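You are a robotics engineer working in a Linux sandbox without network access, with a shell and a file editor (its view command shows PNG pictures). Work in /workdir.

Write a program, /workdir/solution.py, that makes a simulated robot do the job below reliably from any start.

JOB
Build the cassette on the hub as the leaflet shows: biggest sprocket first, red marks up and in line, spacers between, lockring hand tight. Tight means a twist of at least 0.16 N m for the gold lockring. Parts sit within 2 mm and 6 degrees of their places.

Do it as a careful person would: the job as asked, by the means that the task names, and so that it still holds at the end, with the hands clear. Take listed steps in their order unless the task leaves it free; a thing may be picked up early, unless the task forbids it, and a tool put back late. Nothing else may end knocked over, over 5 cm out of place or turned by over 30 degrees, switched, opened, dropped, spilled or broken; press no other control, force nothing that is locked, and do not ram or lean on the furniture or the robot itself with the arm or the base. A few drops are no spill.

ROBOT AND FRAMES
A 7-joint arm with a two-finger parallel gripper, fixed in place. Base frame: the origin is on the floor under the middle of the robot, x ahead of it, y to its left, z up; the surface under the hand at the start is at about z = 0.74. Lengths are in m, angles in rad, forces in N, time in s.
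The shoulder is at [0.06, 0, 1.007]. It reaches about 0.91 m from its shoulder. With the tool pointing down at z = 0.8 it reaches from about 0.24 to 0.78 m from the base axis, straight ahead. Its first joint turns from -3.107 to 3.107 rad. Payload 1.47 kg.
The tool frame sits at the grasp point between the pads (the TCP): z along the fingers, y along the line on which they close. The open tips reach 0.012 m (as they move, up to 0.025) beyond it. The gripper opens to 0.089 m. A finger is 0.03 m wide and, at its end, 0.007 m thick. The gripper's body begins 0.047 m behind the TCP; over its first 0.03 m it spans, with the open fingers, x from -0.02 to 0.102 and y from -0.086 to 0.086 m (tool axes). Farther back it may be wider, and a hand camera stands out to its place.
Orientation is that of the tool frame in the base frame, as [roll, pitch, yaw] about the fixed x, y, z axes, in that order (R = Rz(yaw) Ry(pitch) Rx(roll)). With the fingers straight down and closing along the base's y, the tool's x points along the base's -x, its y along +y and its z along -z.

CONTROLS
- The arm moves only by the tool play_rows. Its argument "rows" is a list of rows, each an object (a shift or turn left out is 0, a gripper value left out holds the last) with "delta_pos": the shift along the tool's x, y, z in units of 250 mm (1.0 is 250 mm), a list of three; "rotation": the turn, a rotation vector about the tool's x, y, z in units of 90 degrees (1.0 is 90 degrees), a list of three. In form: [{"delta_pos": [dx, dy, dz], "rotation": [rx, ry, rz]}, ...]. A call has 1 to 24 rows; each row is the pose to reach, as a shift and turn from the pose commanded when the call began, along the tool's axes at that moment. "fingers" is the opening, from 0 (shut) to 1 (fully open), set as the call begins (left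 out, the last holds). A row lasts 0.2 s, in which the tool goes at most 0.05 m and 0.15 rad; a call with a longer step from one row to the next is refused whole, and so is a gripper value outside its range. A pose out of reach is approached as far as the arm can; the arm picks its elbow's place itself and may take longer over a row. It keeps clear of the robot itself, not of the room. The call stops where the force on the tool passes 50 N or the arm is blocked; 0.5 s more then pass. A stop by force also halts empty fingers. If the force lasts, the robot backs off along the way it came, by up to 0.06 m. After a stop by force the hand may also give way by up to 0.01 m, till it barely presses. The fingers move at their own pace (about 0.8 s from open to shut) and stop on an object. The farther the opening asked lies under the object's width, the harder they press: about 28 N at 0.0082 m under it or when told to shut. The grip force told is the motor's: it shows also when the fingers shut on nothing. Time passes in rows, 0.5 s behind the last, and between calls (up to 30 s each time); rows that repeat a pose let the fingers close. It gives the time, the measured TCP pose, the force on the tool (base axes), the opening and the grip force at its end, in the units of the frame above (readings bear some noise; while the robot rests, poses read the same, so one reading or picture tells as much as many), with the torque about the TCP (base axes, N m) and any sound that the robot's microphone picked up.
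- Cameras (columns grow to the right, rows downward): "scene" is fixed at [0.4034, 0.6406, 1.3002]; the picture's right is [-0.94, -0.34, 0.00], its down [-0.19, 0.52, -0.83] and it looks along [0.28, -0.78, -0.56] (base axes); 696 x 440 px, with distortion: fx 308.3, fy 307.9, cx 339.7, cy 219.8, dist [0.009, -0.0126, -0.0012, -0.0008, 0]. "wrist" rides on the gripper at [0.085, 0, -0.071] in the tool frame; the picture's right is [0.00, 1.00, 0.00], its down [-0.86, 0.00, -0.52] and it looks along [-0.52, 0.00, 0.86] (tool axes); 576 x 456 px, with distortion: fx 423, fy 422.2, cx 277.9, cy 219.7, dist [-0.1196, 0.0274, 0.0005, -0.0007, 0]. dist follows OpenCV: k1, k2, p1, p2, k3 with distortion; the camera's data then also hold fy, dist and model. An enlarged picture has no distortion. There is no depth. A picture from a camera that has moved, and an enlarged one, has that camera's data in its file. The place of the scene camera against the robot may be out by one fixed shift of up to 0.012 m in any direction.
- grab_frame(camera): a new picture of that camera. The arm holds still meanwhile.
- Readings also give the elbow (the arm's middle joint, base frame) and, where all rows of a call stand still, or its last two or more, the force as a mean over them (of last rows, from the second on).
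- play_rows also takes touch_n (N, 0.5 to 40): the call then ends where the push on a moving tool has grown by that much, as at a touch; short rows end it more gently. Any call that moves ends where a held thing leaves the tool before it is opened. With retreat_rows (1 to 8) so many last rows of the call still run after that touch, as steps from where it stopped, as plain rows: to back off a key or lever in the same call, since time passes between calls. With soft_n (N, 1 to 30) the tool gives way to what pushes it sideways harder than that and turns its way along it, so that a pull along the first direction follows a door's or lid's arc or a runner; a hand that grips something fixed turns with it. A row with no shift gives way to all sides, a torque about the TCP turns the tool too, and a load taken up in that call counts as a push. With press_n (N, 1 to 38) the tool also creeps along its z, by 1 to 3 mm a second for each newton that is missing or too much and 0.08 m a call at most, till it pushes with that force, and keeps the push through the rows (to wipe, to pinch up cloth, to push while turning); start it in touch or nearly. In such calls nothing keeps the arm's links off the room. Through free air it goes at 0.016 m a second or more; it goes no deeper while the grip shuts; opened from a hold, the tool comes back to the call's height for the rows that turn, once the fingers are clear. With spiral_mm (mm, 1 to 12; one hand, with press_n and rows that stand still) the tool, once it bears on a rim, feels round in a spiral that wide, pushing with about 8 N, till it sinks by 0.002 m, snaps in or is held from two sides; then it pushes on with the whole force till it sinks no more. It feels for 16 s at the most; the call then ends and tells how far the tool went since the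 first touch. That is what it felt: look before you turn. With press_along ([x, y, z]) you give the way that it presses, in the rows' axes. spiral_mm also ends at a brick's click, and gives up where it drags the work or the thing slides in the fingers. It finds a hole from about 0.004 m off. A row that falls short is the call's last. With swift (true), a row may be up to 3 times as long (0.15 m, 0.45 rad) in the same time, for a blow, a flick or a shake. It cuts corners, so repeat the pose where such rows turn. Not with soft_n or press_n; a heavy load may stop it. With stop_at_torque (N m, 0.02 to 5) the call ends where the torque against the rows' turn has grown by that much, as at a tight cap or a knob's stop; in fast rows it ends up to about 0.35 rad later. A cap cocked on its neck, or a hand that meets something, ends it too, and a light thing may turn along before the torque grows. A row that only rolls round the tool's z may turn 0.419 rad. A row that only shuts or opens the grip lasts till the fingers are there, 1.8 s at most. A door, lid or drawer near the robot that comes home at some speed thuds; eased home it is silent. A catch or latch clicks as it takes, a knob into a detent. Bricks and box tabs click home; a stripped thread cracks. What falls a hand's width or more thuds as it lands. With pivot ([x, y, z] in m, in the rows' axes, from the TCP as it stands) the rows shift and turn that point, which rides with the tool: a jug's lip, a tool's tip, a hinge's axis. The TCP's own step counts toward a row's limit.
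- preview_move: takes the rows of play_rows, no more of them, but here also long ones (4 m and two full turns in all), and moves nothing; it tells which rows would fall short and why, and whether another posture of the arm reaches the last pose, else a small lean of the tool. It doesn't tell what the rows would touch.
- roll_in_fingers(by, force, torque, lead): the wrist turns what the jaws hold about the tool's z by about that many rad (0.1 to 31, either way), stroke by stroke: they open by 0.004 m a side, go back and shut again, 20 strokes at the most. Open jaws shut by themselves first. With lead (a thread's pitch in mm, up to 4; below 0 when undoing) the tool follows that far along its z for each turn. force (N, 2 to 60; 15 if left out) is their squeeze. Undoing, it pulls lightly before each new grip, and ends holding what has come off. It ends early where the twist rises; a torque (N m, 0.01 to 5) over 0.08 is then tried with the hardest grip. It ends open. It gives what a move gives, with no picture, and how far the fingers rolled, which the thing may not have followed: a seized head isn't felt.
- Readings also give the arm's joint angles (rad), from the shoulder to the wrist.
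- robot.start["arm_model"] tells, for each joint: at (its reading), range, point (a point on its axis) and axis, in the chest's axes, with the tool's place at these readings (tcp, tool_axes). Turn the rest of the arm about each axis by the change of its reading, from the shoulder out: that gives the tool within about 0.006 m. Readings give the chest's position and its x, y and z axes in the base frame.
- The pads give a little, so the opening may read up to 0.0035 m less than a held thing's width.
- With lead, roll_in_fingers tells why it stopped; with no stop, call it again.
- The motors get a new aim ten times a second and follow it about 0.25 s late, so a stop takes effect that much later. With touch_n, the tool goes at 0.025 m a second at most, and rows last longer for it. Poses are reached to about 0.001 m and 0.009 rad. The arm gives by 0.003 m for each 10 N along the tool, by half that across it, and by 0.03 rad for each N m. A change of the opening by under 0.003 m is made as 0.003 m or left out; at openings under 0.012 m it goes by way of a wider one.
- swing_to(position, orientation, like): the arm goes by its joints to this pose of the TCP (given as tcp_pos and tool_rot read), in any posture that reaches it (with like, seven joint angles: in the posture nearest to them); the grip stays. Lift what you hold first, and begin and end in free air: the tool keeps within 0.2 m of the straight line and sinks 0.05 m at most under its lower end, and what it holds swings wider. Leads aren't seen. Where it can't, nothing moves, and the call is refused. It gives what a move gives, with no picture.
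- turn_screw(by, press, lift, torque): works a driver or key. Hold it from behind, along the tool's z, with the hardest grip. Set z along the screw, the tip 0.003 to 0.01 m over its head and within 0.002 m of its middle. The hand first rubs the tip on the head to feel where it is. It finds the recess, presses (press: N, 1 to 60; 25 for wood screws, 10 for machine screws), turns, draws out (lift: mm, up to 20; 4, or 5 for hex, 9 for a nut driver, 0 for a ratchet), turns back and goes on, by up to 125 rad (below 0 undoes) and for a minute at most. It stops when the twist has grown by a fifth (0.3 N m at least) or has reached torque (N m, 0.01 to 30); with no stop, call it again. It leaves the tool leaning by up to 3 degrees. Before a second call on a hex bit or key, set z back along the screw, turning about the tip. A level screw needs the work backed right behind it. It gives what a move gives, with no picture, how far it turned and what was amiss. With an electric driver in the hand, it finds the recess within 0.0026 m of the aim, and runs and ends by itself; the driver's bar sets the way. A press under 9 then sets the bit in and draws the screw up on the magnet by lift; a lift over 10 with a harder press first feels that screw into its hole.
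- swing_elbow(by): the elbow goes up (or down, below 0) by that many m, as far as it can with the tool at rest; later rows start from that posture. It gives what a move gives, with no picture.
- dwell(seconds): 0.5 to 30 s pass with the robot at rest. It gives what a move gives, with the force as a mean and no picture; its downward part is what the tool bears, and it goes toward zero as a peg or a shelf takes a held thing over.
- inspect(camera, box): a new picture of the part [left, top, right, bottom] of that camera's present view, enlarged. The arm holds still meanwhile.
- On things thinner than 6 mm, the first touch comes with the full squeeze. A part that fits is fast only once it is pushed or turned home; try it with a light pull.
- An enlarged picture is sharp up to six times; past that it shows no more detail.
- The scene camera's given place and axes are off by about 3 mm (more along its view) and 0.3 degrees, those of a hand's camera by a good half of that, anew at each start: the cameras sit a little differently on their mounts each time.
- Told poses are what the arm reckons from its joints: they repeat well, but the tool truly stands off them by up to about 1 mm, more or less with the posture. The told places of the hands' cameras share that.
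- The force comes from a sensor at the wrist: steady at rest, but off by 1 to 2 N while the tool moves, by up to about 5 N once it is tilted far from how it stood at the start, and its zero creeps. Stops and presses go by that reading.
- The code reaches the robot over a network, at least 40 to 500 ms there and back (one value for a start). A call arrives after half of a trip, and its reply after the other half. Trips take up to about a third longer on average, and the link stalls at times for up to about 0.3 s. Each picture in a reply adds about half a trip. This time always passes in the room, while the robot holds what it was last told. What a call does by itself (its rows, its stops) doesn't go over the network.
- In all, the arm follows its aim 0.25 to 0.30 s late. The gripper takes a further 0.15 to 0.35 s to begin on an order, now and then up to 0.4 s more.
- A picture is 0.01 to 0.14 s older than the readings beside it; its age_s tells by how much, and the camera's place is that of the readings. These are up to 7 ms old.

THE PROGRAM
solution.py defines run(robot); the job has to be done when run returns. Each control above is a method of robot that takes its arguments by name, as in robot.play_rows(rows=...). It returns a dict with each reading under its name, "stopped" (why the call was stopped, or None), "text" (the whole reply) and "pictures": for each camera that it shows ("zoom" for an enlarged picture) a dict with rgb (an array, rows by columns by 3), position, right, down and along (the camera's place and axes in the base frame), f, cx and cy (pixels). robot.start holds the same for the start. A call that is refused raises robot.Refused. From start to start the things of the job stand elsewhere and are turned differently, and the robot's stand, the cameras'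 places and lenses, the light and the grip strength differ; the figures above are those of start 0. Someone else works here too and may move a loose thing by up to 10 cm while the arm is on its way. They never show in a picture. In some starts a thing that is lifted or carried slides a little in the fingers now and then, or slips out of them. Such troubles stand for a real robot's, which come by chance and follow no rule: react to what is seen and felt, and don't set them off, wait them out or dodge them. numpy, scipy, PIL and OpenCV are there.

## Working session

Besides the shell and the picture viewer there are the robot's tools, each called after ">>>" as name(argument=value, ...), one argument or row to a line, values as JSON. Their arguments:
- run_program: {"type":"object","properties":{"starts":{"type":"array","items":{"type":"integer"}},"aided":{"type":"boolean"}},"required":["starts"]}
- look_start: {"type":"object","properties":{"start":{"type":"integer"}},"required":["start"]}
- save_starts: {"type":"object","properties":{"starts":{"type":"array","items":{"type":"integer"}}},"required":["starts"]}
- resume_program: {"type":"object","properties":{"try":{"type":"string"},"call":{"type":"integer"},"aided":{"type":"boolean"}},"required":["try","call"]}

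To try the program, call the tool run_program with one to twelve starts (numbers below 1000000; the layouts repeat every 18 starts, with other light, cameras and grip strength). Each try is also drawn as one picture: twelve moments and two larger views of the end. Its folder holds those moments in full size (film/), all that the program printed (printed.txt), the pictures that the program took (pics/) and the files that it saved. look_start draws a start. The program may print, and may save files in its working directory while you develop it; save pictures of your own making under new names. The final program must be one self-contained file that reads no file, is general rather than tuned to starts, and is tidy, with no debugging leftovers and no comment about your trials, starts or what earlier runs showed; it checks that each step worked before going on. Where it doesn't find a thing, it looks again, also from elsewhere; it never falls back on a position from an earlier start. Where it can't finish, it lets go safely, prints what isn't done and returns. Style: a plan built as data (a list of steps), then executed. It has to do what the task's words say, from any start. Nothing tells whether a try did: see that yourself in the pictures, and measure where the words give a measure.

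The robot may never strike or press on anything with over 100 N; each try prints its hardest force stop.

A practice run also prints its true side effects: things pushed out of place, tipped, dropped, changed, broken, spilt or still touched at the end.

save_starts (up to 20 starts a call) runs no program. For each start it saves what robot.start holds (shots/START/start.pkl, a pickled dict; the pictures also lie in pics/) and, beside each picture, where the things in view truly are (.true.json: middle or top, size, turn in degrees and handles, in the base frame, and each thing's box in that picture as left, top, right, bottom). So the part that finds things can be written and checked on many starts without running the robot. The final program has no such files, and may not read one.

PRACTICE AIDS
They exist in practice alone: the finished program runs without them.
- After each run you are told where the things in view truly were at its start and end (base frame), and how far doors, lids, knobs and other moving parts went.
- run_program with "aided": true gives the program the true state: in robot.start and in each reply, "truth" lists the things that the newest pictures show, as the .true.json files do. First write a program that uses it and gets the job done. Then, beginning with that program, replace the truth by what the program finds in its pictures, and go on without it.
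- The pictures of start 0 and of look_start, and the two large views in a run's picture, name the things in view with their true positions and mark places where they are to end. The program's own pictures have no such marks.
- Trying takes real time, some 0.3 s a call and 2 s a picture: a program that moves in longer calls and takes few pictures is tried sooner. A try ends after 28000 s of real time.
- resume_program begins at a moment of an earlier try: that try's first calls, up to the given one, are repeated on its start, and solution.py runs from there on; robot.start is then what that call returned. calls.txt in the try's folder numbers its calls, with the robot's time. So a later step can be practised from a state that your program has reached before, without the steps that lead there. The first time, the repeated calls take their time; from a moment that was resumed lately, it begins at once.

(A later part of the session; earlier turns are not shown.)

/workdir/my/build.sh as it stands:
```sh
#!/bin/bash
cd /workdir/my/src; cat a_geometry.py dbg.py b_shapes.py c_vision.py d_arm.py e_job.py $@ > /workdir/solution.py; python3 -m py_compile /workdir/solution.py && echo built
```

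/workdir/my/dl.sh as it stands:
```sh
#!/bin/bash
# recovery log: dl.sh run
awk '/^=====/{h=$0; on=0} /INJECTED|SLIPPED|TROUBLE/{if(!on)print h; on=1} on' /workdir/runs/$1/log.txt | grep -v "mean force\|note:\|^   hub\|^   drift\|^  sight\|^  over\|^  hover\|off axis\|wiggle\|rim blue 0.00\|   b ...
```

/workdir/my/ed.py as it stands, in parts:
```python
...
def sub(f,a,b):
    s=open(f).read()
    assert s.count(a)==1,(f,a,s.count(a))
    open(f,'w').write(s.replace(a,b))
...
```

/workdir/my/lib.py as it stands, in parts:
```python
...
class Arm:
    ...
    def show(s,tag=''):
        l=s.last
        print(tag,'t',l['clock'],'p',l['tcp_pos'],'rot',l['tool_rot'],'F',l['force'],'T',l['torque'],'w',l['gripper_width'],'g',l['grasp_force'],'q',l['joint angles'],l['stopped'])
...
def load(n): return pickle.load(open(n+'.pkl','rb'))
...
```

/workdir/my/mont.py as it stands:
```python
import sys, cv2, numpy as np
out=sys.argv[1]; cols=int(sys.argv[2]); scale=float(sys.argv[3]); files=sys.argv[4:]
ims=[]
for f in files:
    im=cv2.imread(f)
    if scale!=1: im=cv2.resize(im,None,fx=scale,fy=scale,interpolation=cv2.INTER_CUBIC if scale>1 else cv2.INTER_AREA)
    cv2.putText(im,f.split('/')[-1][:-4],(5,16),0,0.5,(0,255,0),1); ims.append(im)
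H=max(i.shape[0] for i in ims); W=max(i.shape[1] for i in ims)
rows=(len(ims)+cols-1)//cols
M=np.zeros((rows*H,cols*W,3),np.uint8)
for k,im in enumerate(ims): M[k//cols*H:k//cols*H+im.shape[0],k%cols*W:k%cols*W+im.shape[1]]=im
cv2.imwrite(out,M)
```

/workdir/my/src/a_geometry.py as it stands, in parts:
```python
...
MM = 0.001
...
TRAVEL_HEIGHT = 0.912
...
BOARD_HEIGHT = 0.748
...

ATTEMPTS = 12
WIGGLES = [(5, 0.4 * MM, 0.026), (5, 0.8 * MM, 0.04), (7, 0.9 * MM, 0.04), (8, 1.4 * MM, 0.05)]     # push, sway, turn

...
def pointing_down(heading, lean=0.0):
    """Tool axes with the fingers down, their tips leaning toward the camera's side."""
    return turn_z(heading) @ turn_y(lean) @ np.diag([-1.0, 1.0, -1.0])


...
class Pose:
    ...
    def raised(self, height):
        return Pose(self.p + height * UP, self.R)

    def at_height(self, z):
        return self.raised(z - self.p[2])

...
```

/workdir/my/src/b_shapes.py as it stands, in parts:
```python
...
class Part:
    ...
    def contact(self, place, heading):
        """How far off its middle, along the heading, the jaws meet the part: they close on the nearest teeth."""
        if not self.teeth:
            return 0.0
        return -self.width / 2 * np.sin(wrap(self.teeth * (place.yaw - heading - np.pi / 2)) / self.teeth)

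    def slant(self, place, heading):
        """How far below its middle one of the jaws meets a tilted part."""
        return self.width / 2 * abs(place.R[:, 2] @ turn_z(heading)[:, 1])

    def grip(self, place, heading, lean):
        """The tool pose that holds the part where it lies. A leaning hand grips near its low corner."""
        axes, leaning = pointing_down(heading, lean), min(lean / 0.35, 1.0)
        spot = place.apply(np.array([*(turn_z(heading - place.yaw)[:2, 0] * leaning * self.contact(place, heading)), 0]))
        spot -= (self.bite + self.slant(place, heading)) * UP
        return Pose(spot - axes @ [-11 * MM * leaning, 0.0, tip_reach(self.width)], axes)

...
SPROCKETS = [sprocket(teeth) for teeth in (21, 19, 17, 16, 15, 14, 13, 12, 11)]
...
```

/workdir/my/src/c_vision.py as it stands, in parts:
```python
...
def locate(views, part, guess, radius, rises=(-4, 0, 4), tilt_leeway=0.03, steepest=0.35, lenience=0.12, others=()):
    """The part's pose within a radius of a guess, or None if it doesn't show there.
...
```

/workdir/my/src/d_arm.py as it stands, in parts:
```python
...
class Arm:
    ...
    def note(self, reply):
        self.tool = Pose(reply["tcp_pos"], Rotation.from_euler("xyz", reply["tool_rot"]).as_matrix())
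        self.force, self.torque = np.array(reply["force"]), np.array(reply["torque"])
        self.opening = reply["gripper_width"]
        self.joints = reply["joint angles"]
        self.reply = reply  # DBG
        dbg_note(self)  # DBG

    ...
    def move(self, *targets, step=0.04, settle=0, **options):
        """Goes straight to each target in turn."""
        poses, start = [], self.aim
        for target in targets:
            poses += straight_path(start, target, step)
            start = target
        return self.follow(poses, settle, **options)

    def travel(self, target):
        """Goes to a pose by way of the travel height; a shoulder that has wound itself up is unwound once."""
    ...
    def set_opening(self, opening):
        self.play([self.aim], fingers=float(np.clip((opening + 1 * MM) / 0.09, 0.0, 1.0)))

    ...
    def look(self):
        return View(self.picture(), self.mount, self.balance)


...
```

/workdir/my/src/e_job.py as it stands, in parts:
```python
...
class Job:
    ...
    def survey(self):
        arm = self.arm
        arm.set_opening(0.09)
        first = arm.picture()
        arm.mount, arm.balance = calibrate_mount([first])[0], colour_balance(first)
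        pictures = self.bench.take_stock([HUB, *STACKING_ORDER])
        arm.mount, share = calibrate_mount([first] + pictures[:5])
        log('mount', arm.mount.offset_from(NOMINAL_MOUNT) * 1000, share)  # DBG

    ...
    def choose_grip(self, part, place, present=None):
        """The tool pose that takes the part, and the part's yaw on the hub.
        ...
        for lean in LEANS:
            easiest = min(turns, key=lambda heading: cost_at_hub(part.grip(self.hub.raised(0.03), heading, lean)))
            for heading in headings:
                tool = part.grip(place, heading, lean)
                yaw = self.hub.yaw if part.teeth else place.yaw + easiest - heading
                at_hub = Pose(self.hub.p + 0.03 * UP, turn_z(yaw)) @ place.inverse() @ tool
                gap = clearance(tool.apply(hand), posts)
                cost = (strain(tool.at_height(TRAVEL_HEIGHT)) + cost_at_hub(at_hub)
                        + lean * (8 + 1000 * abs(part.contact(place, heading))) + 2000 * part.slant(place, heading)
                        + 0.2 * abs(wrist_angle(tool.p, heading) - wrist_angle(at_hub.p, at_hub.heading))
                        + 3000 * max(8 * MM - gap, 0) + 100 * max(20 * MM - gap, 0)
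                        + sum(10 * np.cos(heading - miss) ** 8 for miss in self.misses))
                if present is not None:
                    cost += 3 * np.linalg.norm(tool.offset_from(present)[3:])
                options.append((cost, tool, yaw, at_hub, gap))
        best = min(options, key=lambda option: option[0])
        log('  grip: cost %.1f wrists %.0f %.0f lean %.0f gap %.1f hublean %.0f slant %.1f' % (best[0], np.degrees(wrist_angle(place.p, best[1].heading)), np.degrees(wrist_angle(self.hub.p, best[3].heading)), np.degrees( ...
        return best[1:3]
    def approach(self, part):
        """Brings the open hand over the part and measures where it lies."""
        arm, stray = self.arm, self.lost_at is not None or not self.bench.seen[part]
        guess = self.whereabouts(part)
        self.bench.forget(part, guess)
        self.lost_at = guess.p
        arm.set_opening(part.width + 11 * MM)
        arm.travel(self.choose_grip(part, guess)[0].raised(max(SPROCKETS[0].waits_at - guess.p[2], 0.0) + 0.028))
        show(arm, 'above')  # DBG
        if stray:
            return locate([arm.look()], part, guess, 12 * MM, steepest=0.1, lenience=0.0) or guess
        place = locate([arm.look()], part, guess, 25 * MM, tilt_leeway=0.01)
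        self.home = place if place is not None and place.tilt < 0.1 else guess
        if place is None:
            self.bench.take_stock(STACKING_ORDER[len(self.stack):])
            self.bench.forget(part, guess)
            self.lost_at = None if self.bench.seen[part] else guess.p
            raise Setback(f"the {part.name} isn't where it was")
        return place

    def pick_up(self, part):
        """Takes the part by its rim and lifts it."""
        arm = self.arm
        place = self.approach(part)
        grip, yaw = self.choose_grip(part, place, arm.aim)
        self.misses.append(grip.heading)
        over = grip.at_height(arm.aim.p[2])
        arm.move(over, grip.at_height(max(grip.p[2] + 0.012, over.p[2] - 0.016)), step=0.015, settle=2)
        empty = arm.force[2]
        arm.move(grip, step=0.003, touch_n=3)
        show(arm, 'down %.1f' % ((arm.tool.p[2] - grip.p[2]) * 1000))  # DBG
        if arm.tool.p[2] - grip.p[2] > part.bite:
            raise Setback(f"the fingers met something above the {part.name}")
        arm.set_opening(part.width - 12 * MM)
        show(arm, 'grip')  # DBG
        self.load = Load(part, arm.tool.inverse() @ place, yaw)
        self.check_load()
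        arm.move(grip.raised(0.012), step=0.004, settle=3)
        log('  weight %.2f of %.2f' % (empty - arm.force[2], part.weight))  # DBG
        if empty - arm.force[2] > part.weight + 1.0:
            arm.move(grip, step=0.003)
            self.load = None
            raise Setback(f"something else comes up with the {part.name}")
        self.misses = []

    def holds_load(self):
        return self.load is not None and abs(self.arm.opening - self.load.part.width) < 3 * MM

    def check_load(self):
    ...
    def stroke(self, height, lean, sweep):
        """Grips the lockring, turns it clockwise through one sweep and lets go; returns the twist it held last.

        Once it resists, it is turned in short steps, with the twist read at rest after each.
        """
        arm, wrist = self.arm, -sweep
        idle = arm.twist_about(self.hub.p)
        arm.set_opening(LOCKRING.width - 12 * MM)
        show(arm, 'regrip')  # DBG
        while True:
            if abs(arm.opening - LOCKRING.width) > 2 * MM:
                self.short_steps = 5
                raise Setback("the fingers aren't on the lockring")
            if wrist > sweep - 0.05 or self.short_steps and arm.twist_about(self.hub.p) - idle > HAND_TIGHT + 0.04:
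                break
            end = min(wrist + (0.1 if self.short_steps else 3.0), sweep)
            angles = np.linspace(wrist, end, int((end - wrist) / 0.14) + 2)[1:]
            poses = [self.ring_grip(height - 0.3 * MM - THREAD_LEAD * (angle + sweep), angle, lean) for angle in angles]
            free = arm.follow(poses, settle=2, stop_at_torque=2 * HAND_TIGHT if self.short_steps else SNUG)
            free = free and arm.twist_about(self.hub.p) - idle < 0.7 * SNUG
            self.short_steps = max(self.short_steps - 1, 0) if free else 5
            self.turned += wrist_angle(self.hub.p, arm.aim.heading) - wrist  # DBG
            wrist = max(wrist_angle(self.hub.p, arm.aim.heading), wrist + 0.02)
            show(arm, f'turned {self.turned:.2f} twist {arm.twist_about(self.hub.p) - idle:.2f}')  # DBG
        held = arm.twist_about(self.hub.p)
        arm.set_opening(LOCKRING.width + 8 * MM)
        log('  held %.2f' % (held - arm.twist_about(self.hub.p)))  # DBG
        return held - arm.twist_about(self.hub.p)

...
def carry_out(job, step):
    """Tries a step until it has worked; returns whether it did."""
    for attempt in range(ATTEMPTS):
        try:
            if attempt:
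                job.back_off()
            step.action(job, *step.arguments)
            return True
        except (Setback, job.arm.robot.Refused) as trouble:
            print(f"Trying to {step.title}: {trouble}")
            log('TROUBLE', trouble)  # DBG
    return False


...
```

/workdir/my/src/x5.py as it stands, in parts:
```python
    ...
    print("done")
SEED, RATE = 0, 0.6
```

```bash
cd /workdir/my; python3 - <<'E'
from ed import *
sub('b_shapes.py','''    def grip(self, place, heading, lean):
        """The tool pose that holds the part where it lies. A leaning hand grips near its low corner."""
        axes, leaning = pointing_down(heading, lean), min(lean / 0.35, 1.0)
''','''    def lies_flat(self, place):
        """Whether it lies so close to the bench or a board that the finger tips can't reach below it."""
        return self.thickness < self.bite and place.tilt < 0.15 and place.p[2] < BOARD_HEIGHT + 10 * MM

    def grip(self, place, heading, lean):
        """The tool pose that holds the part where it lies. A leaning hand grips near its low corner."""
        corner, full_lean = (-13 * MM, 0.1) if self.lies_flat(place) else (-11 * MM, 0.35)
        axes, leaning = pointing_down(heading, lean), min(lean / full_lean, 1.0)
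''')
sub('b_shapes.py','axes @ [-11 * MM * leaning, 0.0,','axes @ [corner * leaning, 0.0,')
sub('d_arm.py','''        self.opening = reply["gripper_width"]
''','''        self.opening, self.squeeze = reply["gripper_width"], reply["grasp_force"]
''')
sub('e_job.py','''                        + lean * (8 + 1000 * abs(part.contact(place, heading))) + 2000 * part.slant(place, heading)
''','''                        + lean * (8 + 60 * part.lies_flat(place) + 1000 * abs(part.contact(place, heading)))
                        + 2000 * part.slant(place, heading)
''')
sub('e_job.py','''        arm.travel(self.choose_grip(part, guess)[0].raised(max(SPROCKETS[0].waits_at - guess.p[2], 0.0) + 0.028))
        show(arm, 'above')  # DBG
        if stray:
            return locate([arm.look()], part, guess, 12 * MM, steepest=0.1, lenience=0.0) or guess
''','''        above = self.choose_grip(part, guess)[0].raised(max(SPROCKETS[0].waits_at - guess.p[2], 0.0) + 0.028)
        if stray:
            arm.travel(above.at_height(max(above.p[2], TRAVEL_HEIGHT)))
            arm.move(above, step=0.005, settle=2, touch_n=4)
            show(arm, 'above')  # DBG
            return locate([arm.look()], part, guess, 12 * MM, steepest=0.1, lenience=0.0) or guess
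        arm.travel(above)
        show(arm, 'above')  # DBG
''')
sub('e_job.py','''        arm.set_opening(part.width - 12 * MM)
        show(arm, 'grip')  # DBG
''','''        shallow = arm.tool.p[2] - grip.p[2] > 1.5 * MM or part.lies_flat(place)
        arm.set_opening(part.width - (GENTLE_SQUEEZE if shallow else FULL_SQUEEZE))
        show(arm, 'grip')  # DBG
''')
sub('e_job.py','LOCKRING.width - 12 * MM','LOCKRING.width - FULL_SQUEEZE')
sub('e_job.py','''        return self.load is not None and abs(self.arm.opening - self.load.part.width) < 3 * MM
''','''        arm = self.arm
        return self.load is not None and arm.squeeze > 4 and abs(arm.opening - self.load.part.width) < 3 * MM
''')
sub('a_geometry.py','''ATTEMPTS = 12
''','''FULL_SQUEEZE = 12 * MM                      # how far under a part's width the jaws are told to close
GENTLE_SQUEEZE = 4 * MM                     # more would pop a part out that only the very tips hold
ATTEMPTS = 12
''')
sub('x5.py','SEED, RATE = 0, 0.6','SEED, RATE = 1, 0.35')
E
grep -h -o " g [0-9.]* " /workdir/runs/028*/log.txt | sort | uniq -c | awk '{v=$3; if (v>3 && v<22) print}' | head; ./build.sh x5.py
```

```text
built
```

>>> run_program(
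  starts=[14,15,16,17],
)

```text
start 14: the program ran to its end; ended at 783 s after 358 calls; force stops 0; side effects: none; picture: runs/037_start14/film.png
truly, at the start (base frame, m): twenty-one tooth sprocket middle [0.366, 0.376, 0.777], turned -66.0 degrees; blue spacer middle [0.578, 0.138, 0.771], turned -43.0 degrees; nineteen tooth sprocket middle [0.437, 0.287, 0.777], turned -64.0 degrees; blue spacer middle [0.625, 0.094, 0.771], turned -43.0 degrees; seventeen tooth sprocket middle [0.502, 0.209, 0.777], turned -27.0 degrees; blue spacer middle [0.672, 0.05, 0.771], turned -43.0 degrees; sixteen tooth sprocket middle [0.45, 0.451, 0.777], turned -78.0 degrees; blue spacer middle [0.621, 0.184, 0.771], turned -43.0 degrees; fifteen tooth sprocket middle [0.507, 0.368, 0.777], turned -42.0 degrees; blue spacer middle [0.668, 0.141, 0.771], turned -43.0 degrees; fourteen tooth sprocket middle [0.569, 0.287, 0.777], turned -33.0 degrees; blue spacer middle [0.715, 0.097, 0.771], turned -43.0 degrees; thirteen tooth sprocket middle [0.526, 0.506, 0.777], turned -71.0 degrees; blue spacer middle [0.665, 0.231, 0.771], turned -43.0 degrees; twelve tooth sprocket middle [0.583, 0.428, 0.777], turned -81.0 degrees; blue spacer middle [0.712, 0.188, 0.771], turned -43.0 degrees
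truly, at the end (base frame, m): twenty-one tooth sprocket middle [0.772, 0.292, 0.825], turned -46.0 degrees; blue spacer middle [0.578, 0.138, 0.771], turned -43.0 degrees; nineteen tooth sprocket middle [0.772, 0.292, 0.829], turned -46.0 degrees; blue spacer middle [0.625, 0.094, 0.771], turned -43.0 degrees; seventeen tooth sprocket middle [0.772, 0.292, 0.837], turned -45.0 degrees; blue spacer middle [0.672, 0.05, 0.771], turned -43.0 degrees; sixteen tooth sprocket middle [0.45, 0.451, 0.777], turned -78.0 degrees; blue spacer middle [0.621, 0.184, 0.771], turned -43.0 degrees; fifteen tooth sprocket middle [0.507, 0.368, 0.777], turned -42.0 degrees; blue spacer middle [0.729, 0.247, 0.741], turned 101.0 degrees; fourteen tooth sprocket middle [0.569, 0.287, 0.777], turned -33.0 degrees; blue spacer middle [0.715, 0.097, 0.771], turned -43.0 degrees; thirteen tooth sprocket middle [0.526, 0.506, 0.777], turned -71.0 degrees; twelve tooth sprocket middle [0.583, 0.428, 0.777], turned -81.0 degrees; eleven tooth sprocket middle [0.638, 0.351, 0.777], turned -65.0 degrees; gold lockring middle [0.759, 0.144, 0.756], turned -43.0 degrees
Trying to put on the 21-tooth sprocket: it slipped out of the fingers
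Trying to put on the 19-tooth sprocket: dropped
Trying to put on the 19-tooth sprocket: the 19-tooth sprocket has to be gripped afresh
Trying to put on the 17-tooth sprocket: dropped
Trying to put on spacer 3: dropped
Trying to put on spacer 3: the fingers met something above the spacer
Trying to put on spacer 3: the fingers met something above the spacer
Trying to put on spacer 3: the fingers met something above the spacer
Trying to put on spacer 3: the fingers met something above the spacer
Trying to put on spacer 3: it slipped out of the fingers
Trying to put on spacer 3: the fingers met something above the spacer
Trying to put on spacer 3: it slipped out of the fingers
Trying to put on spacer 3: the fingers met something above the spacer
Trying to put on spacer 3: the fingers met something above the spacer
Trying to put on spacer 3: it slipped out of the fingers
Trying to put on spacer 3: the fingers met something above the spacer
Not done: put on spacer 3

start 15: the program ran to its end; ended at 879 s after 209 calls; force stops 0; side effects: none; picture: runs/037_start15/film.png
truly, at the start (base frame, m): twenty-one tooth sprocket middle [0.322, 0.392, 0.777], turned -64.0 degrees; blue spacer middle [0.527, 0.134, 0.771], turned -37.0 degrees; nineteen tooth sprocket middle [0.396, 0.306, 0.777], turned -61.0 degrees; blue spacer middle [0.578, 0.095, 0.771], turned -37.0 degrees; seventeen tooth sprocket middle [0.464, 0.23, 0.777], turned -25.0 degrees; blue spacer middle [0.629, 0.057, 0.771], turned -37.0 degrees; sixteen tooth sprocket middle [0.403, 0.47, 0.777], turned -76.0 degrees; blue spacer middle [0.565, 0.185, 0.771], turned -37.0 degrees; fifteen tooth sprocket middle [0.463, 0.39, 0.777], turned -40.0 degrees; blue spacer middle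 [0.616, 0.147, 0.771], turned -37.0 degrees; fourteen tooth sprocket middle [0.528, 0.31, 0.777], turned -31.0 degrees; blue spacer middle [0.668, 0.109, 0.771], turned -37.0 degrees; thirteen tooth sprocket middle [0.477, 0.528, 0.777], turned -69.0 degrees; blue spacer middle [0.603, 0.236, 0.771], turned -37.0 degrees; twelve tooth sprocket middle [0.537, 0.452, 0.777], turned -78.0 degrees; blue spacer middle [0.654, 0.198, 0.771], turned -37.0 degrees
truly, at the end (base frame, m): twenty-one tooth sprocket middle [0.467, 0.328, 0.764], turned -63.0 degrees; blue spacer middle [0.527, 0.134, 0.771], turned -37.0 degrees; nineteen tooth sprocket middle [0.459, 0.313, 0.762], turned -99.0 degrees; blue spacer middle [0.578, 0.095, 0.771], turned -37.0 degrees; seventeen tooth sprocket middle [0.464, 0.23, 0.777], turned -25.0 degrees; sixteen tooth sprocket middle [0.403, 0.47, 0.777], turned -76.0 degrees; blue spacer middle [0.565, 0.185, 0.771], turned -37.0 degrees; fifteen tooth sprocket middle [0.463, 0.38, 0.773], turned -42.0 degrees; blue spacer middle [0.616, 0.147, 0.771], turned -37.0 degrees; fourteen tooth sprocket middle [0.54, 0.329, 0.77], turned -22.0 degrees; thirteen tooth sprocket middle [0.477, 0.528, 0.777], turned -69.0 degrees; blue spacer middle [0.603, 0.236, 0.771], turned -37.0 degrees; twelve tooth sprocket middle [0.537, 0.452, 0.777], turned -78.0 degrees; blue spacer middle [0.654, 0.198, 0.771], turned -37.0 degrees; eleven tooth sprocket middle [0.594, 0.377, 0.777], turned -63.0 degrees; gold lockring middle [0.706, 0.16, 0.756], turned -37.0 degrees
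Trying to put on the 21-tooth sprocket: dropped
Trying to put on the 21-tooth sprocket: the 21-tooth sprocket isn't in the hand
Trying to put on the 21-tooth sprocket: the fingers met something above the 21-tooth sprocket
Trying to put on the 21-tooth sprocket: the fingers met something above the 21-tooth sprocket
Trying to put on the 21-tooth sprocket: the fingers met something above the 21-tooth sprocket
Trying to put on the 21-tooth sprocket: the fingers met something above the 21-tooth sprocket
Trying to put on the 21-tooth sprocket: the fingers met something above the 21-tooth sprocket
Trying to put on the 21-tooth sprocket: the fingers met something above the 21-tooth sprocket
Trying to put on the 21-tooth sprocket: the fingers met something above the 21-tooth sprocket
Trying to put on the 21-tooth sprocket: the fingers met something above the 21-tooth sprocket
Trying to put on the 21-tooth sprocket: the 21-tooth sprocket wasn't found
Trying to put on the 21-tooth sprocket: the fingers met something above the 21-tooth sprocket
Not done: put on the 21-tooth sprocket

start 16: the program did not end by itself; ended at 1984 s after 313 calls; force stops 0; side effects: none; picture: runs/037_start16/film.png
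truly, at the start (base frame, m): twenty-one tooth sprocket middle [0.272, 0.349, 0.777], turned -62.0 degrees; blue spacer middle [0.494, 0.113, 0.771], turned -43.0 degrees; nineteen tooth sprocket middle [0.35, 0.265, 0.777], turned -59.0 degrees; blue spacer middle [0.541, 0.069, 0.771], turned -43.0 degrees; seventeen tooth sprocket middle [0.421, 0.192, 0.777], turned -23.0 degrees; blue spacer middle [0.588, 0.026, 0.771], turned -43.0 degrees; sixteen tooth sprocket middle [0.35, 0.429, 0.777], turned -74.0 degrees; blue spacer middle [0.537, 0.16, 0.771], turned -43.0 degrees; fifteen tooth sprocket middle [0.414, 0.352, 0.777], turned -38.0 degrees; blue spacer middle [0.584, 0.116, 0.771], turned -43.0 degrees; fourteen tooth sprocket middle [0.482, 0.275, 0.777], turned -29.0 degrees; blue spacer middle [0.631, 0.073, 0.771], turned -43.0 degrees; thirteen tooth sprocket middle [0.422, 0.49, 0.777], turned -67.0 degrees; blue spacer middle [0.581, 0.207, 0.771], turned -43.0 degrees; twelve tooth sprocket middle [0.484, 0.417, 0.777], turned -76.0 degrees; blue spacer middle [0.628, 0.163, 0.771], turned -43.0 degrees
truly, at the end (base frame, m): twenty-one tooth sprocket middle [0.666, 0.256, 0.828], turned -46.0 degrees; blue spacer middle [0.494, 0.113, 0.771], turned -43.0 degrees; nineteen tooth sprocket middle [0.571, 0.401, 0.749], turned -156.0 degrees; blue spacer middle [0.541, 0.069, 0.771], turned -43.0 degrees; seventeen tooth sprocket middle [0.421, 0.192, 0.777], turned -23.0 degrees; blue spacer middle [0.588, 0.026, 0.771], turned -43.0 degrees; sixteen tooth sprocket middle [0.35, 0.429, 0.777], turned -74.0 degrees; blue spacer middle [0.537, 0.16, 0.771], turned -43.0 degrees; fifteen tooth sprocket middle [0.414, 0.352, 0.777], turned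 -38.0 degrees; blue spacer middle [0.584, 0.116, 0.771], turned -43.0 degrees; fourteen tooth sprocket middle [0.482, 0.275, 0.777], turned -29.0 degrees; blue spacer middle [0.631, 0.073, 0.771], turned -43.0 degrees; thirteen tooth sprocket middle [0.422, 0.49, 0.777], turned -67.0 degrees; blue spacer middle [0.666, 0.255, 0.83], turned -72.0 degrees; blue spacer middle [0.628, 0.163, 0.771], turned -43.0 degrees; eleven tooth sprocket middle [0.547, 0.358, 0.771], turned -25.0 degrees
Trying to put on the 19-tooth sprocket: dropped
Trying to put on the 19-tooth sprocket: the 19-tooth sprocket wasn't found
Trying to put on the 19-tooth sprocket: the 19-tooth sprocket wasn't found
Trying to put on the 19-tooth sprocket: the 19-tooth sprocket wasn't found
Trying to put on the 19-tooth sprocket: the 19-tooth sprocket wasn't found
Trying to put on the 19-tooth sprocket: the 19-tooth sprocket wasn't found
Trying to put on the 19-tooth sprocket: the 19-tooth sprocket wasn't found
Trying to put on the 19-tooth sprocket: the 19-tooth sprocket wasn't found
Trying to put on the 19-tooth sprocket: the 19-tooth sprocket wasn't found

start 17: the program ran to its end; ended at 919 s after 392 calls; force stops 0; side effects: none; picture: runs/037_start17/film.png
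truly, at the start (base frame, m): twenty-one tooth sprocket middle [0.272, 0.419, 0.777], turned -62.0 degrees; blue spacer middle [0.477, 0.173, 0.771], turned -45.0 degrees; nineteen tooth sprocket middle [0.35, 0.336, 0.777], turned -59.0 degrees; blue spacer middle [0.522, 0.128, 0.771], turned -45.0 degrees; seventeen tooth sprocket middle [0.421, 0.263, 0.777], turned -23.0 degrees; blue spacer middle [0.568, 0.083, 0.771], turned -45.0 degrees; sixteen tooth sprocket middle [0.35, 0.5, 0.777], turned -74.0 degrees; blue spacer middle [0.522, 0.219, 0.771], turned -45.0 degrees; fifteen tooth sprocket middle [0.414, 0.422, 0.777], turned -38.0 degrees; blue spacer middle [0.567, 0.173, 0.771], turned -45.0 degrees; fourteen tooth sprocket middle [0.481, 0.346, 0.777], turned -29.0 degrees; blue spacer middle [0.613, 0.128, 0.771], turned -45.0 degrees; thirteen tooth sprocket middle [0.422, 0.561, 0.777], turned -67.0 degrees; blue spacer middle [0.567, 0.264, 0.771], turned -45.0 degrees; twelve tooth sprocket middle [0.484, 0.487, 0.777], turned -76.0 degrees; blue spacer middle [0.612, 0.219, 0.771], turned -45.0 degrees
truly, at the end (base frame, m): twenty-one tooth sprocket middle [0.666, 0.327, 0.825], turned -45.0 degrees; blue spacer middle [0.474, 0.174, 0.771], turned -45.0 degrees; nineteen tooth sprocket middle [0.666, 0.327, 0.829], turned -44.0 degrees; blue spacer middle [0.52, 0.128, 0.771], turned -45.0 degrees; seventeen tooth sprocket middle [0.666, 0.327, 0.833], turned -45.0 degrees; blue spacer middle [0.565, 0.083, 0.771], turned -45.0 degrees; sixteen tooth sprocket middle [0.666, 0.327, 0.837], turned -44.0 degrees; fifteen tooth sprocket middle [0.666, 0.327, 0.842], turned -45.0 degrees; fourteen tooth sprocket middle [0.481, 0.346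, 0.777], turned -29.0 degrees; blue spacer middle [0.607, 0.17, 0.751], turned 133.0 degrees; thirteen tooth sprocket middle [0.422, 0.561, 0.777], turned -67.0 degrees; twelve tooth sprocket middle [0.484, 0.487, 0.777], turned -76.0 degrees; eleven tooth sprocket middle [0.545, 0.415, 0.777], turned -61.0 degrees; gold lockring middle [0.655, 0.174, 0.756], turned -45.0 degrees; spacer board middle [0.564, 0.174, 0.757], turned -45.0 degrees; white parts box lid flap middle [0.699, 0.124, 0.741], turned to 0.0 degrees (shut 90.0, open 0.0)
truly, parts that move: white parts box lid flap turns from 90 (shut) to 0 (open) degrees: 0 at the start, 0 to 0 on the way, 0 at the end
Trying to put on the 19-tooth sprocket: dropped
Trying to put on spacer 5: dropped
Trying to put on spacer 5: something else comes up with the spacer
Trying to put on spacer 5: it slipped out of the fingers
Trying to put on spacer 5: the fingers met something above the spacer
Trying to put on spacer 5: the fingers met something above the spacer
Trying to put on spacer 5: the fingers met something above the spacer
Trying to put on spacer 5: the fingers met something above the spacer
Trying to put on spacer 5: the fingers met something above the spacer
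Trying to put on spacer 5: the fingers met something above the spacer
Trying to put on spacer 5: the fingers met something above the spacer
Trying to put on spacer 5: the fingers met something above the spacer
Trying to put on spacer 5: the fingers met something above the spacer
Not done: put on spacer 5
```

```bash
cd /workdir/my; tail -3 /workdir/runs/037_start16/calls.txt | cut -c1-200; tail -3 /workdir/runs/037_start16/printed.txt; grep -B8 -A8 -m1 "SLIPPED" /workdir/runs/037_start14/log.txt | grep -v "mean force\]\|^   note: \['mean force: [^,]*,[^,]*,[^,]*$" | cut -c1-170; ls /workdir/runs/037_start16
```

```text
310 1982.0 s grab_frame
311 1983.6 s swing_to
312 1983.9 s grab_frame
Trying to put on the 19-tooth sprocket: the 19-tooth sprocket wasn't found
Trying to put on the 19-tooth sprocket: the 19-tooth sprocket wasn't found
Trying to put on the 19-tooth sprocket: the 19-tooth sprocket wasn't found
  down -0.1 t 40.3 p [367.9 375.4 789.5] err [-0.07 -0.22 -0.08 -0.9  -1.9   3.08] F [-0.1, 0.0, 0.1] T [0.01, 0.0, 0.01] w 0.0888 g 0.0 q [0.64 1.96]
  grip t 41.5 p [367.8 375.3 789.7] err [-0.17 -0.32  0.12 -0.9  -1.9   3.08] F [-0.1, 0.0, 0.3] T [0.02, 0.0, 0.01] w 0.0867 g 27.9 q [0.64 1.96]
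  weight 0.70 of 0.88
  awkward? strain 0.0 lean 22 roll 0 overhang 5.7
   note: ['stopped in row 6: the held thing left the tool; the commanded pose is now the measured one']
  SLIPPED t 45.5 p [440.9 353.7 912. ] err [0. 0. 0. 0. 0. 0.] F [-0.3, 0.3, 0.1] T [-0.04, -0.02, -0.01] w 0.0747 g 0.1 q [0.69 1.4 ]
TROUBLE it slipped out of the fingers
  looking at [436.96 287.28 776.5 ] 53.9
   locate 21-tooth sprocket [377.38 372.48 774.5 ] yaw -151.7 tilt [29.47 -7.75] share 0.88 True shift [-61.74  18.18  26.5 ] level 0.34
  grip: cost 0.6 wrists 64 15 lean 0 gap 18.3 hublean 32 slant 0.1
calls.txt
film
film.png
log.txt
pics
printed.txt
solution.py
```

```bash
cd /workdir/my; ./dl.sh 037_start14 140 | sed -n '/spacer 3/,$p' | grep -v "share 0.[0-3]\|looking\|above t" | head -48
```

```text
===== put on spacer 3
 INJECTED drop at [722.7 273.2 908.8] from hub [-49.27 -17.98 49.44]
TROUBLE dropped
 locate spacer [718.52 246.25 742.35] yaw -0.0 tilt [0.21 0.32] share 0.78 True level 0.00
 grip: cost 66.1 wrists 151 -88 lean 0 gap 5.4 hublean -0 slant 0.0
 not arrived [ 0.34 -2.72 8.64 -177.63 10.83 835.72] None
 unwinding [0.593, 1.194, -0.824, 0.431, 0.538, 1.625, 1.489]
 locate spacer [717.91 245.84 742.55] yaw 0.0 tilt [0.97 0.06] share 0.79 True level 0.00
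 grip: cost 62.9 wrists 150 -88 lean 0 gap 6.1 hublean -1 slant 0.3
 down 15.6 t 470.6 p [718.1 246.3 777. ] F [0.7, -0.8, 1.0] w 0.0528 g 0.1
 locate spacer [717.9 245.97 743.58] yaw -0.0 tilt [0.99 0.51] share 0.90 True level 0.00
 grip: cost 73.1 wrists 150 -88 lean 0 gap 6.0 hublean -1 slant 0.2
 locate spacer [718. 246.51 741.74] yaw -0.0 tilt [0.48 0.35] share 0.77 True level 0.00
 grip: cost 75.0 wrists 151 -88 lean 0 gap 5.5 hublean -1 slant 0.1
 down 16.3 t 508.3 p [718.9 247.3 777.1] F [0.0, -1.3, 0.8] w 0.0528 g 0.1
 locate spacer [718.26 246.23 741.87] yaw -0.0 tilt [0.52 0.36] share 0.90 True level 0.00
 grip: cost 85.1 wrists 151 -88 lean 0 gap 5.6 hublean -1 slant 0.1
 locate spacer [718.11 246.2 741.34] yaw 0.0 tilt [0.4 0.15] share 0.77 True level 0.00
 grip: cost 84.5 wrists 151 -88 lean 0 gap 5.7 hublean -0 slant 0.1
 down 16.8 t 545.1 p [719.5 246.7 777.2] F [0.2, -1.3, 1.3] w 0.0528 g 0.0
 locate spacer [718.4 246.34 740.85] yaw 0.0 tilt [-0.41 0.62] share 0.87 True level 0.00
 grip: cost 92.9 wrists 11 3 lean 27 gap -9.9 hublean 27 slant 0.2
 locate spacer [717.98 246.26 741.09] yaw 0.0 tilt [0.36 0.64] share 0.86 True level 0.00
 grip: cost 91.6 wrists 11 3 lean 27 gap -9.5 hublean 27 slant 0.2
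 not arrived [ 0.1 5.84 9.7 19.87 -12.49 10.5 ] None
 down 69.1 t 573.0 p [717.5 249.7 832.4] F [-0.7, -2.0, 2.7] w 0.0537 g 0.3
 locate spacer [718.1 246.2 742.7] yaw -0.0 tilt [0.97 0.21] share 0.90 True level 0.00
 grip: cost 95.5 wrists 1 2 lean 27 gap -6.1 hublean 28 slant 0.0
 locate spacer [717.98 245.99 741.47] yaw -0.0 tilt [0.86 0.37] share 0.82 True level 0.00
 grip: cost 99.1 wrists 0 2 lean 27 gap -7.3 hublean 28 slant 0.0
 down 2.9 t 602.0 p [718.5 247.4 766.8] F [0.2, -0.8, 0.9] w 0.0528 g 0.1
 SLIPPED t 604.1 p [718.5 245.7 768.5] F [0.8, -1.2, 1.0] w 0.0384 g 1.0
TROUBLE it slipped out of the fingers
 locate spacer [722.11 247.12 741.1 ] yaw 0.0 tilt [-0.09 0.47] share 0.92 True level 0.00
 grip: cost 110.2 wrists -60 2 lean 22 gap -15.6 hublean 22 slant 0.1
 locate spacer [721.5 247.14 741.14] yaw 0.0 tilt [-0.01 0.77] share 0.87 True level 0.00
 grip: cost 109.4 wrists -60 2 lean 22 gap -15.3 hublean 23 slant 0.1
 not arrived [ 4.48 -1.1 9.2 9.91 -24.81 -5.64] None
 down 71.9 t 632.5 p [724.2 247.1 835.2] F [-1.8, -2.9, 0.2] w 0.0537 g 0.1
 locate spacer [721.57 247.29 743.45] yaw -0.0 tilt [1.27 0.55] share 0.86 True level 0.00
 grip: cost 109.4 wrists -10 2 lean 27 gap -5.7 hublean 28 slant 0.1
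 locate spacer [721.87 247.1 742.36] yaw 0.0 tilt [0.22 0.06] share 0.73 True level 0.00
 grip: cost 111.6 wrists -10 2 lean 27 gap -6.4 hublean 27 slant 0.0
 down 1.9 t 661.3 p [722.8 248.3 766.6] F [0.6, -1.5, 0.4] w 0.0528 g 0.1
 SLIPPED t 663.0 p [723.8 247.4 770.7] F [0.3, -1.1, 1.0] w 0.0381 g 0.1
TROUBLE it slipped out of the fingers
 locate spacer [728.25 244.23 741.1 ] yaw 0.0 tilt [-0.32 0.29] share 0.94 True level 0.00
 grip: cost 118.9 wrists -60 2 lean 22 gap -15.0 hublean 22 slant 0.1
```

```bash
cd /workdir/runs; for d in 028_start2 028_start11 030_start10 030_start14 036_start10 037_start14 037_start15 037_start16 037_start17; do echo $d $(stat -c %y $d/solution.py | cut -c1-19) $(stat -c %y $d/log.txt | cut -c12-19) $(stat -c %y $d/film.png | cut -c12-19) $(ls $d/pics 2>/dev/null | wc -l); done; ls -l --time-style=full-iso 037_start16/pics | awk '{print $7, $9}' | cut -c1-8,19- | sed -n '2~40p'; nproc; uptime; df -h /workdir | tail -1
```

```text
028_start2 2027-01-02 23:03:22 23:23:42 00:00:00 0
028_start11 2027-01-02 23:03:23 23:22:40 00:00:00 0
030_start10 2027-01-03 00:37:22 01:15:07 00:00:00 0
030_start14 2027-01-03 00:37:20 00:48:09 00:00:00 0
036_start10 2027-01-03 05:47:31 05:55:32 00:00:00 106
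037_start14 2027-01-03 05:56:24 06:12:22 00:00:00 150
037_start15 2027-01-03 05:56:24 08:01:52 00:00:00 106
037_start16 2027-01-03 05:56:25 13:42:16 00:00:00 240
037_start17 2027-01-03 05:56:25 06:14:06 00:00:00 170
00:00:00 000_scene.json
00:00:00 096_wrist.json
00:00:00 153_wrist.json
00:00:00 210_wrist.json
00:00:00 265_wrist.json
00:00:00 314_wrist.json
2
 14:21:42 up  8:51,  0 users,  load average: 0.03, 0.02, 0.07
/dev/vda        252G  2.1G   80G   3% /
```

```bash
cd /workdir/my; ./dl.sh 037_start16 120 | grep -v "share 0.[0-3]" | head -14; ./dl.sh 037_start15 120 | grep -v "share 0.[0-3]\|above t" | head -26; cat at.py | head -20
```

```text
===== put on the 19T
 INJECTED drop at [666.7 256.7 898.5] from hub [ 0.66 0.37 39.28]
TROUBLE dropped
 looking at [666.04 256.33 859.22] 173.5
 locate 19T [571.01 402.59 749.84] yaw 124.3 tilt [8.24 7.14] share 0.64 False level 0.85
 looking at [544.64 345.5 776.5 ] 207.7
 locate 19T [570.58 402.12 750.22] yaw -27.8 tilt [7.98 7.61] share 0.86 False level 0.17
 locate 19T [571.1 402.4 753.51] yaw -84.4 tilt [0.38 0.39] share 0.46 False level 0.00
 locate 19T [570.59 402.11 750.21] yaw -27.7 tilt [7.84 7.67] share 0.87 False level 0.17
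 locate 19T [667.75 260.54 819.24] yaw -138.9 tilt [-7.9 -5.86] share 0.43 True level 0.85
 looking at [536.3 160.26 771. ] 243.4
 locate 19T [417.99 189.5 776.81] yaw -115.0 tilt [0.14 0.42] share 0.41 True level 0.00
 looking at [586.49 26.93 771. ] 280.4
 looking at [349.3 265.26 776.5 ] 315.4
===== put on the 21T
 INJECTED drop at [458.5 339.3 911.7] from hub [-242.1 46.84 50.16]
TROUBLE dropped
 looking at [463.27 391.21 776.5 ] 64.8
 locate 21T [463.39 332.47 765.7 ] yaw -151.1 tilt [ 0.8 -17.53] share 0.84 True level 0.17
 grip: cost 78.6 wrists -49 -80 lean 27 gap -12.3 hublean 9 slant 0.9
 locate 21T [463.34 332.3 765.5 ] yaw -151.2 tilt [ 0.86 -18.07] share 0.94 True level 0.00
 grip: cost 79.4 wrists -49 -80 lean 27 gap -12.5 hublean 9 slant 0.9
 down 2.0 t 92.9 p [463.1 340. 780.2] F [-0.1, 2.2, 0.9] w 0.0888 g 0.1
 grip t 94.4 p [463.3 338.5 779.9] F [0.2, 0.5, 0.3] w 0.0828 g 0.0
 LOST t 94.4 p [463.3 338.5 779.9] F [0.2, 0.5, 0.3] w 0.0828 g 0.0
TROUBLE the 21T isn't in the hand
 looking at [463.27 391.21 776.5 ] 105.3
 locate 21T [465.5 331.69 767.09] yaw -149.2 tilt [ 6.29 -13.66] share 0.45 True level 0.85
 looking at [463.27 231.21 776.5 ] 139.2
 locate 21T [464.99 331.65 765.76] yaw -150.1 tilt [ 6.14 -15.39] share 0.54 True level 0.85
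 grip: cost 66.2 wrists 104 73 lean 0 gap -10.9 hublean 17 slant 0.9
 locate 21T [465.17 331.7 765.9 ] yaw -149.8 tilt [ 7.52 -16.77] share 0.58 True level 0.00
 grip: cost 66.2 wrists 104 73 lean 0 gap -10.9 hublean 17 slant 0.9
 down 6.3 t 187.4 p [464.8 332.4 780.3] F [-0.2, 0.1, 0.7] w 0.0888 g 0.4
 looking at [463.27 391.21 776.5 ] 201.3
 locate 21T [464.7 332.05 765.07] yaw -151.8 tilt [ -0. -16.67] share 0.51 True level 0.85
 looking at [463.27 231.21 776.5 ] 234.1
 locate 21T [464.77 331.53 765.69] yaw -151.5 tilt [ 0.22 -16.3 ] share 0.57 True level 0.85
 grip: cost 75.5 wrists 71 33 lean 22 gap -6.9 hublean 30 slant 10.5
 unwinding [-1.121, -0.719, 1.738, 2.018, 0.442, 0.894, 1.002]
"""at.py out cols scale run:time ... -> montage of the wrist pictures taken first at/after these times"""
import glob,os,sys
def pic_at(run,t):
    calls=[l.split() for l in open(f'/workdir/runs/{run}/calls.txt')]
    grabs=[float(c[1]) for c in calls if len(c)>3 and c[3]=='grab_frame']
    pics=sorted(glob.glob(f'/workdir/runs/{run}/pics/*_wrist.png'))[1:]
    return next(p for p,g in zip(pics,grabs) if g>=t)
if __name__=='__main__':
    sel=[pic_at(a.split(':')[0],float(a.split(':')[1])) for a in sys.argv[4:]]
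    print([s.split('/')[-3]+'/'+s.split('/')[-1][:3] for s in sel])
    os.system('python3 /workdir/my/mont.py '+' '.join(sys.argv[1:4]+sel))
```

```bash
cd /workdir/my; python3 - <<'E'
from ed import *
sub('d_arm.py','''        self.joints = reply["joint angles"]
''','''        self.joints, self.clock = reply["joint angles"], reply["clock"]
''')
sub('a_geometry.py','''ATTEMPTS = 12
''','''ATTEMPTS, PATIENCE = 12, 360.0              # how often, and for how many seconds, a step is tried
''')
sub('e_job.py','''    for attempt in range(ATTEMPTS):
        try:
''','''    deadline = job.arm.clock + PATIENCE
    for attempt in range(ATTEMPTS):
        if job.arm.clock > deadline:
            break
        try:
''')
E
./build.sh; cp -r src src_v3; grep -h "=====\| t [0-9]" /workdir/runs/028_start2/log.txt | grep -A1 "screw the\|take the hand" | cut -c1-60; grep -h " t [0-9]" /workdir/runs/028_start2/log.txt | tail -1 | cut -c1-60; python3 -c "print([(s,s%18) for s in (100,101,102,103,105,106,107,108,109,111,112,115)])"
```

```text
built
===== screw the lockring tight
  regrip t 568.7 p [630.9 291.1 892. ] err [ 0.17 -0.44 -0.1
--
===== take the hand away
  turned 38.22 twist 0.38 t 754.7 p [630.5 293.2 886. ] err 
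[(100, 10), (101, 11), (102, 12), (103, 13), (105, 15), (106, 16), (107, 17), (108, 0), (109, 1), (111, 3), (112, 4), (115, 7)]
```

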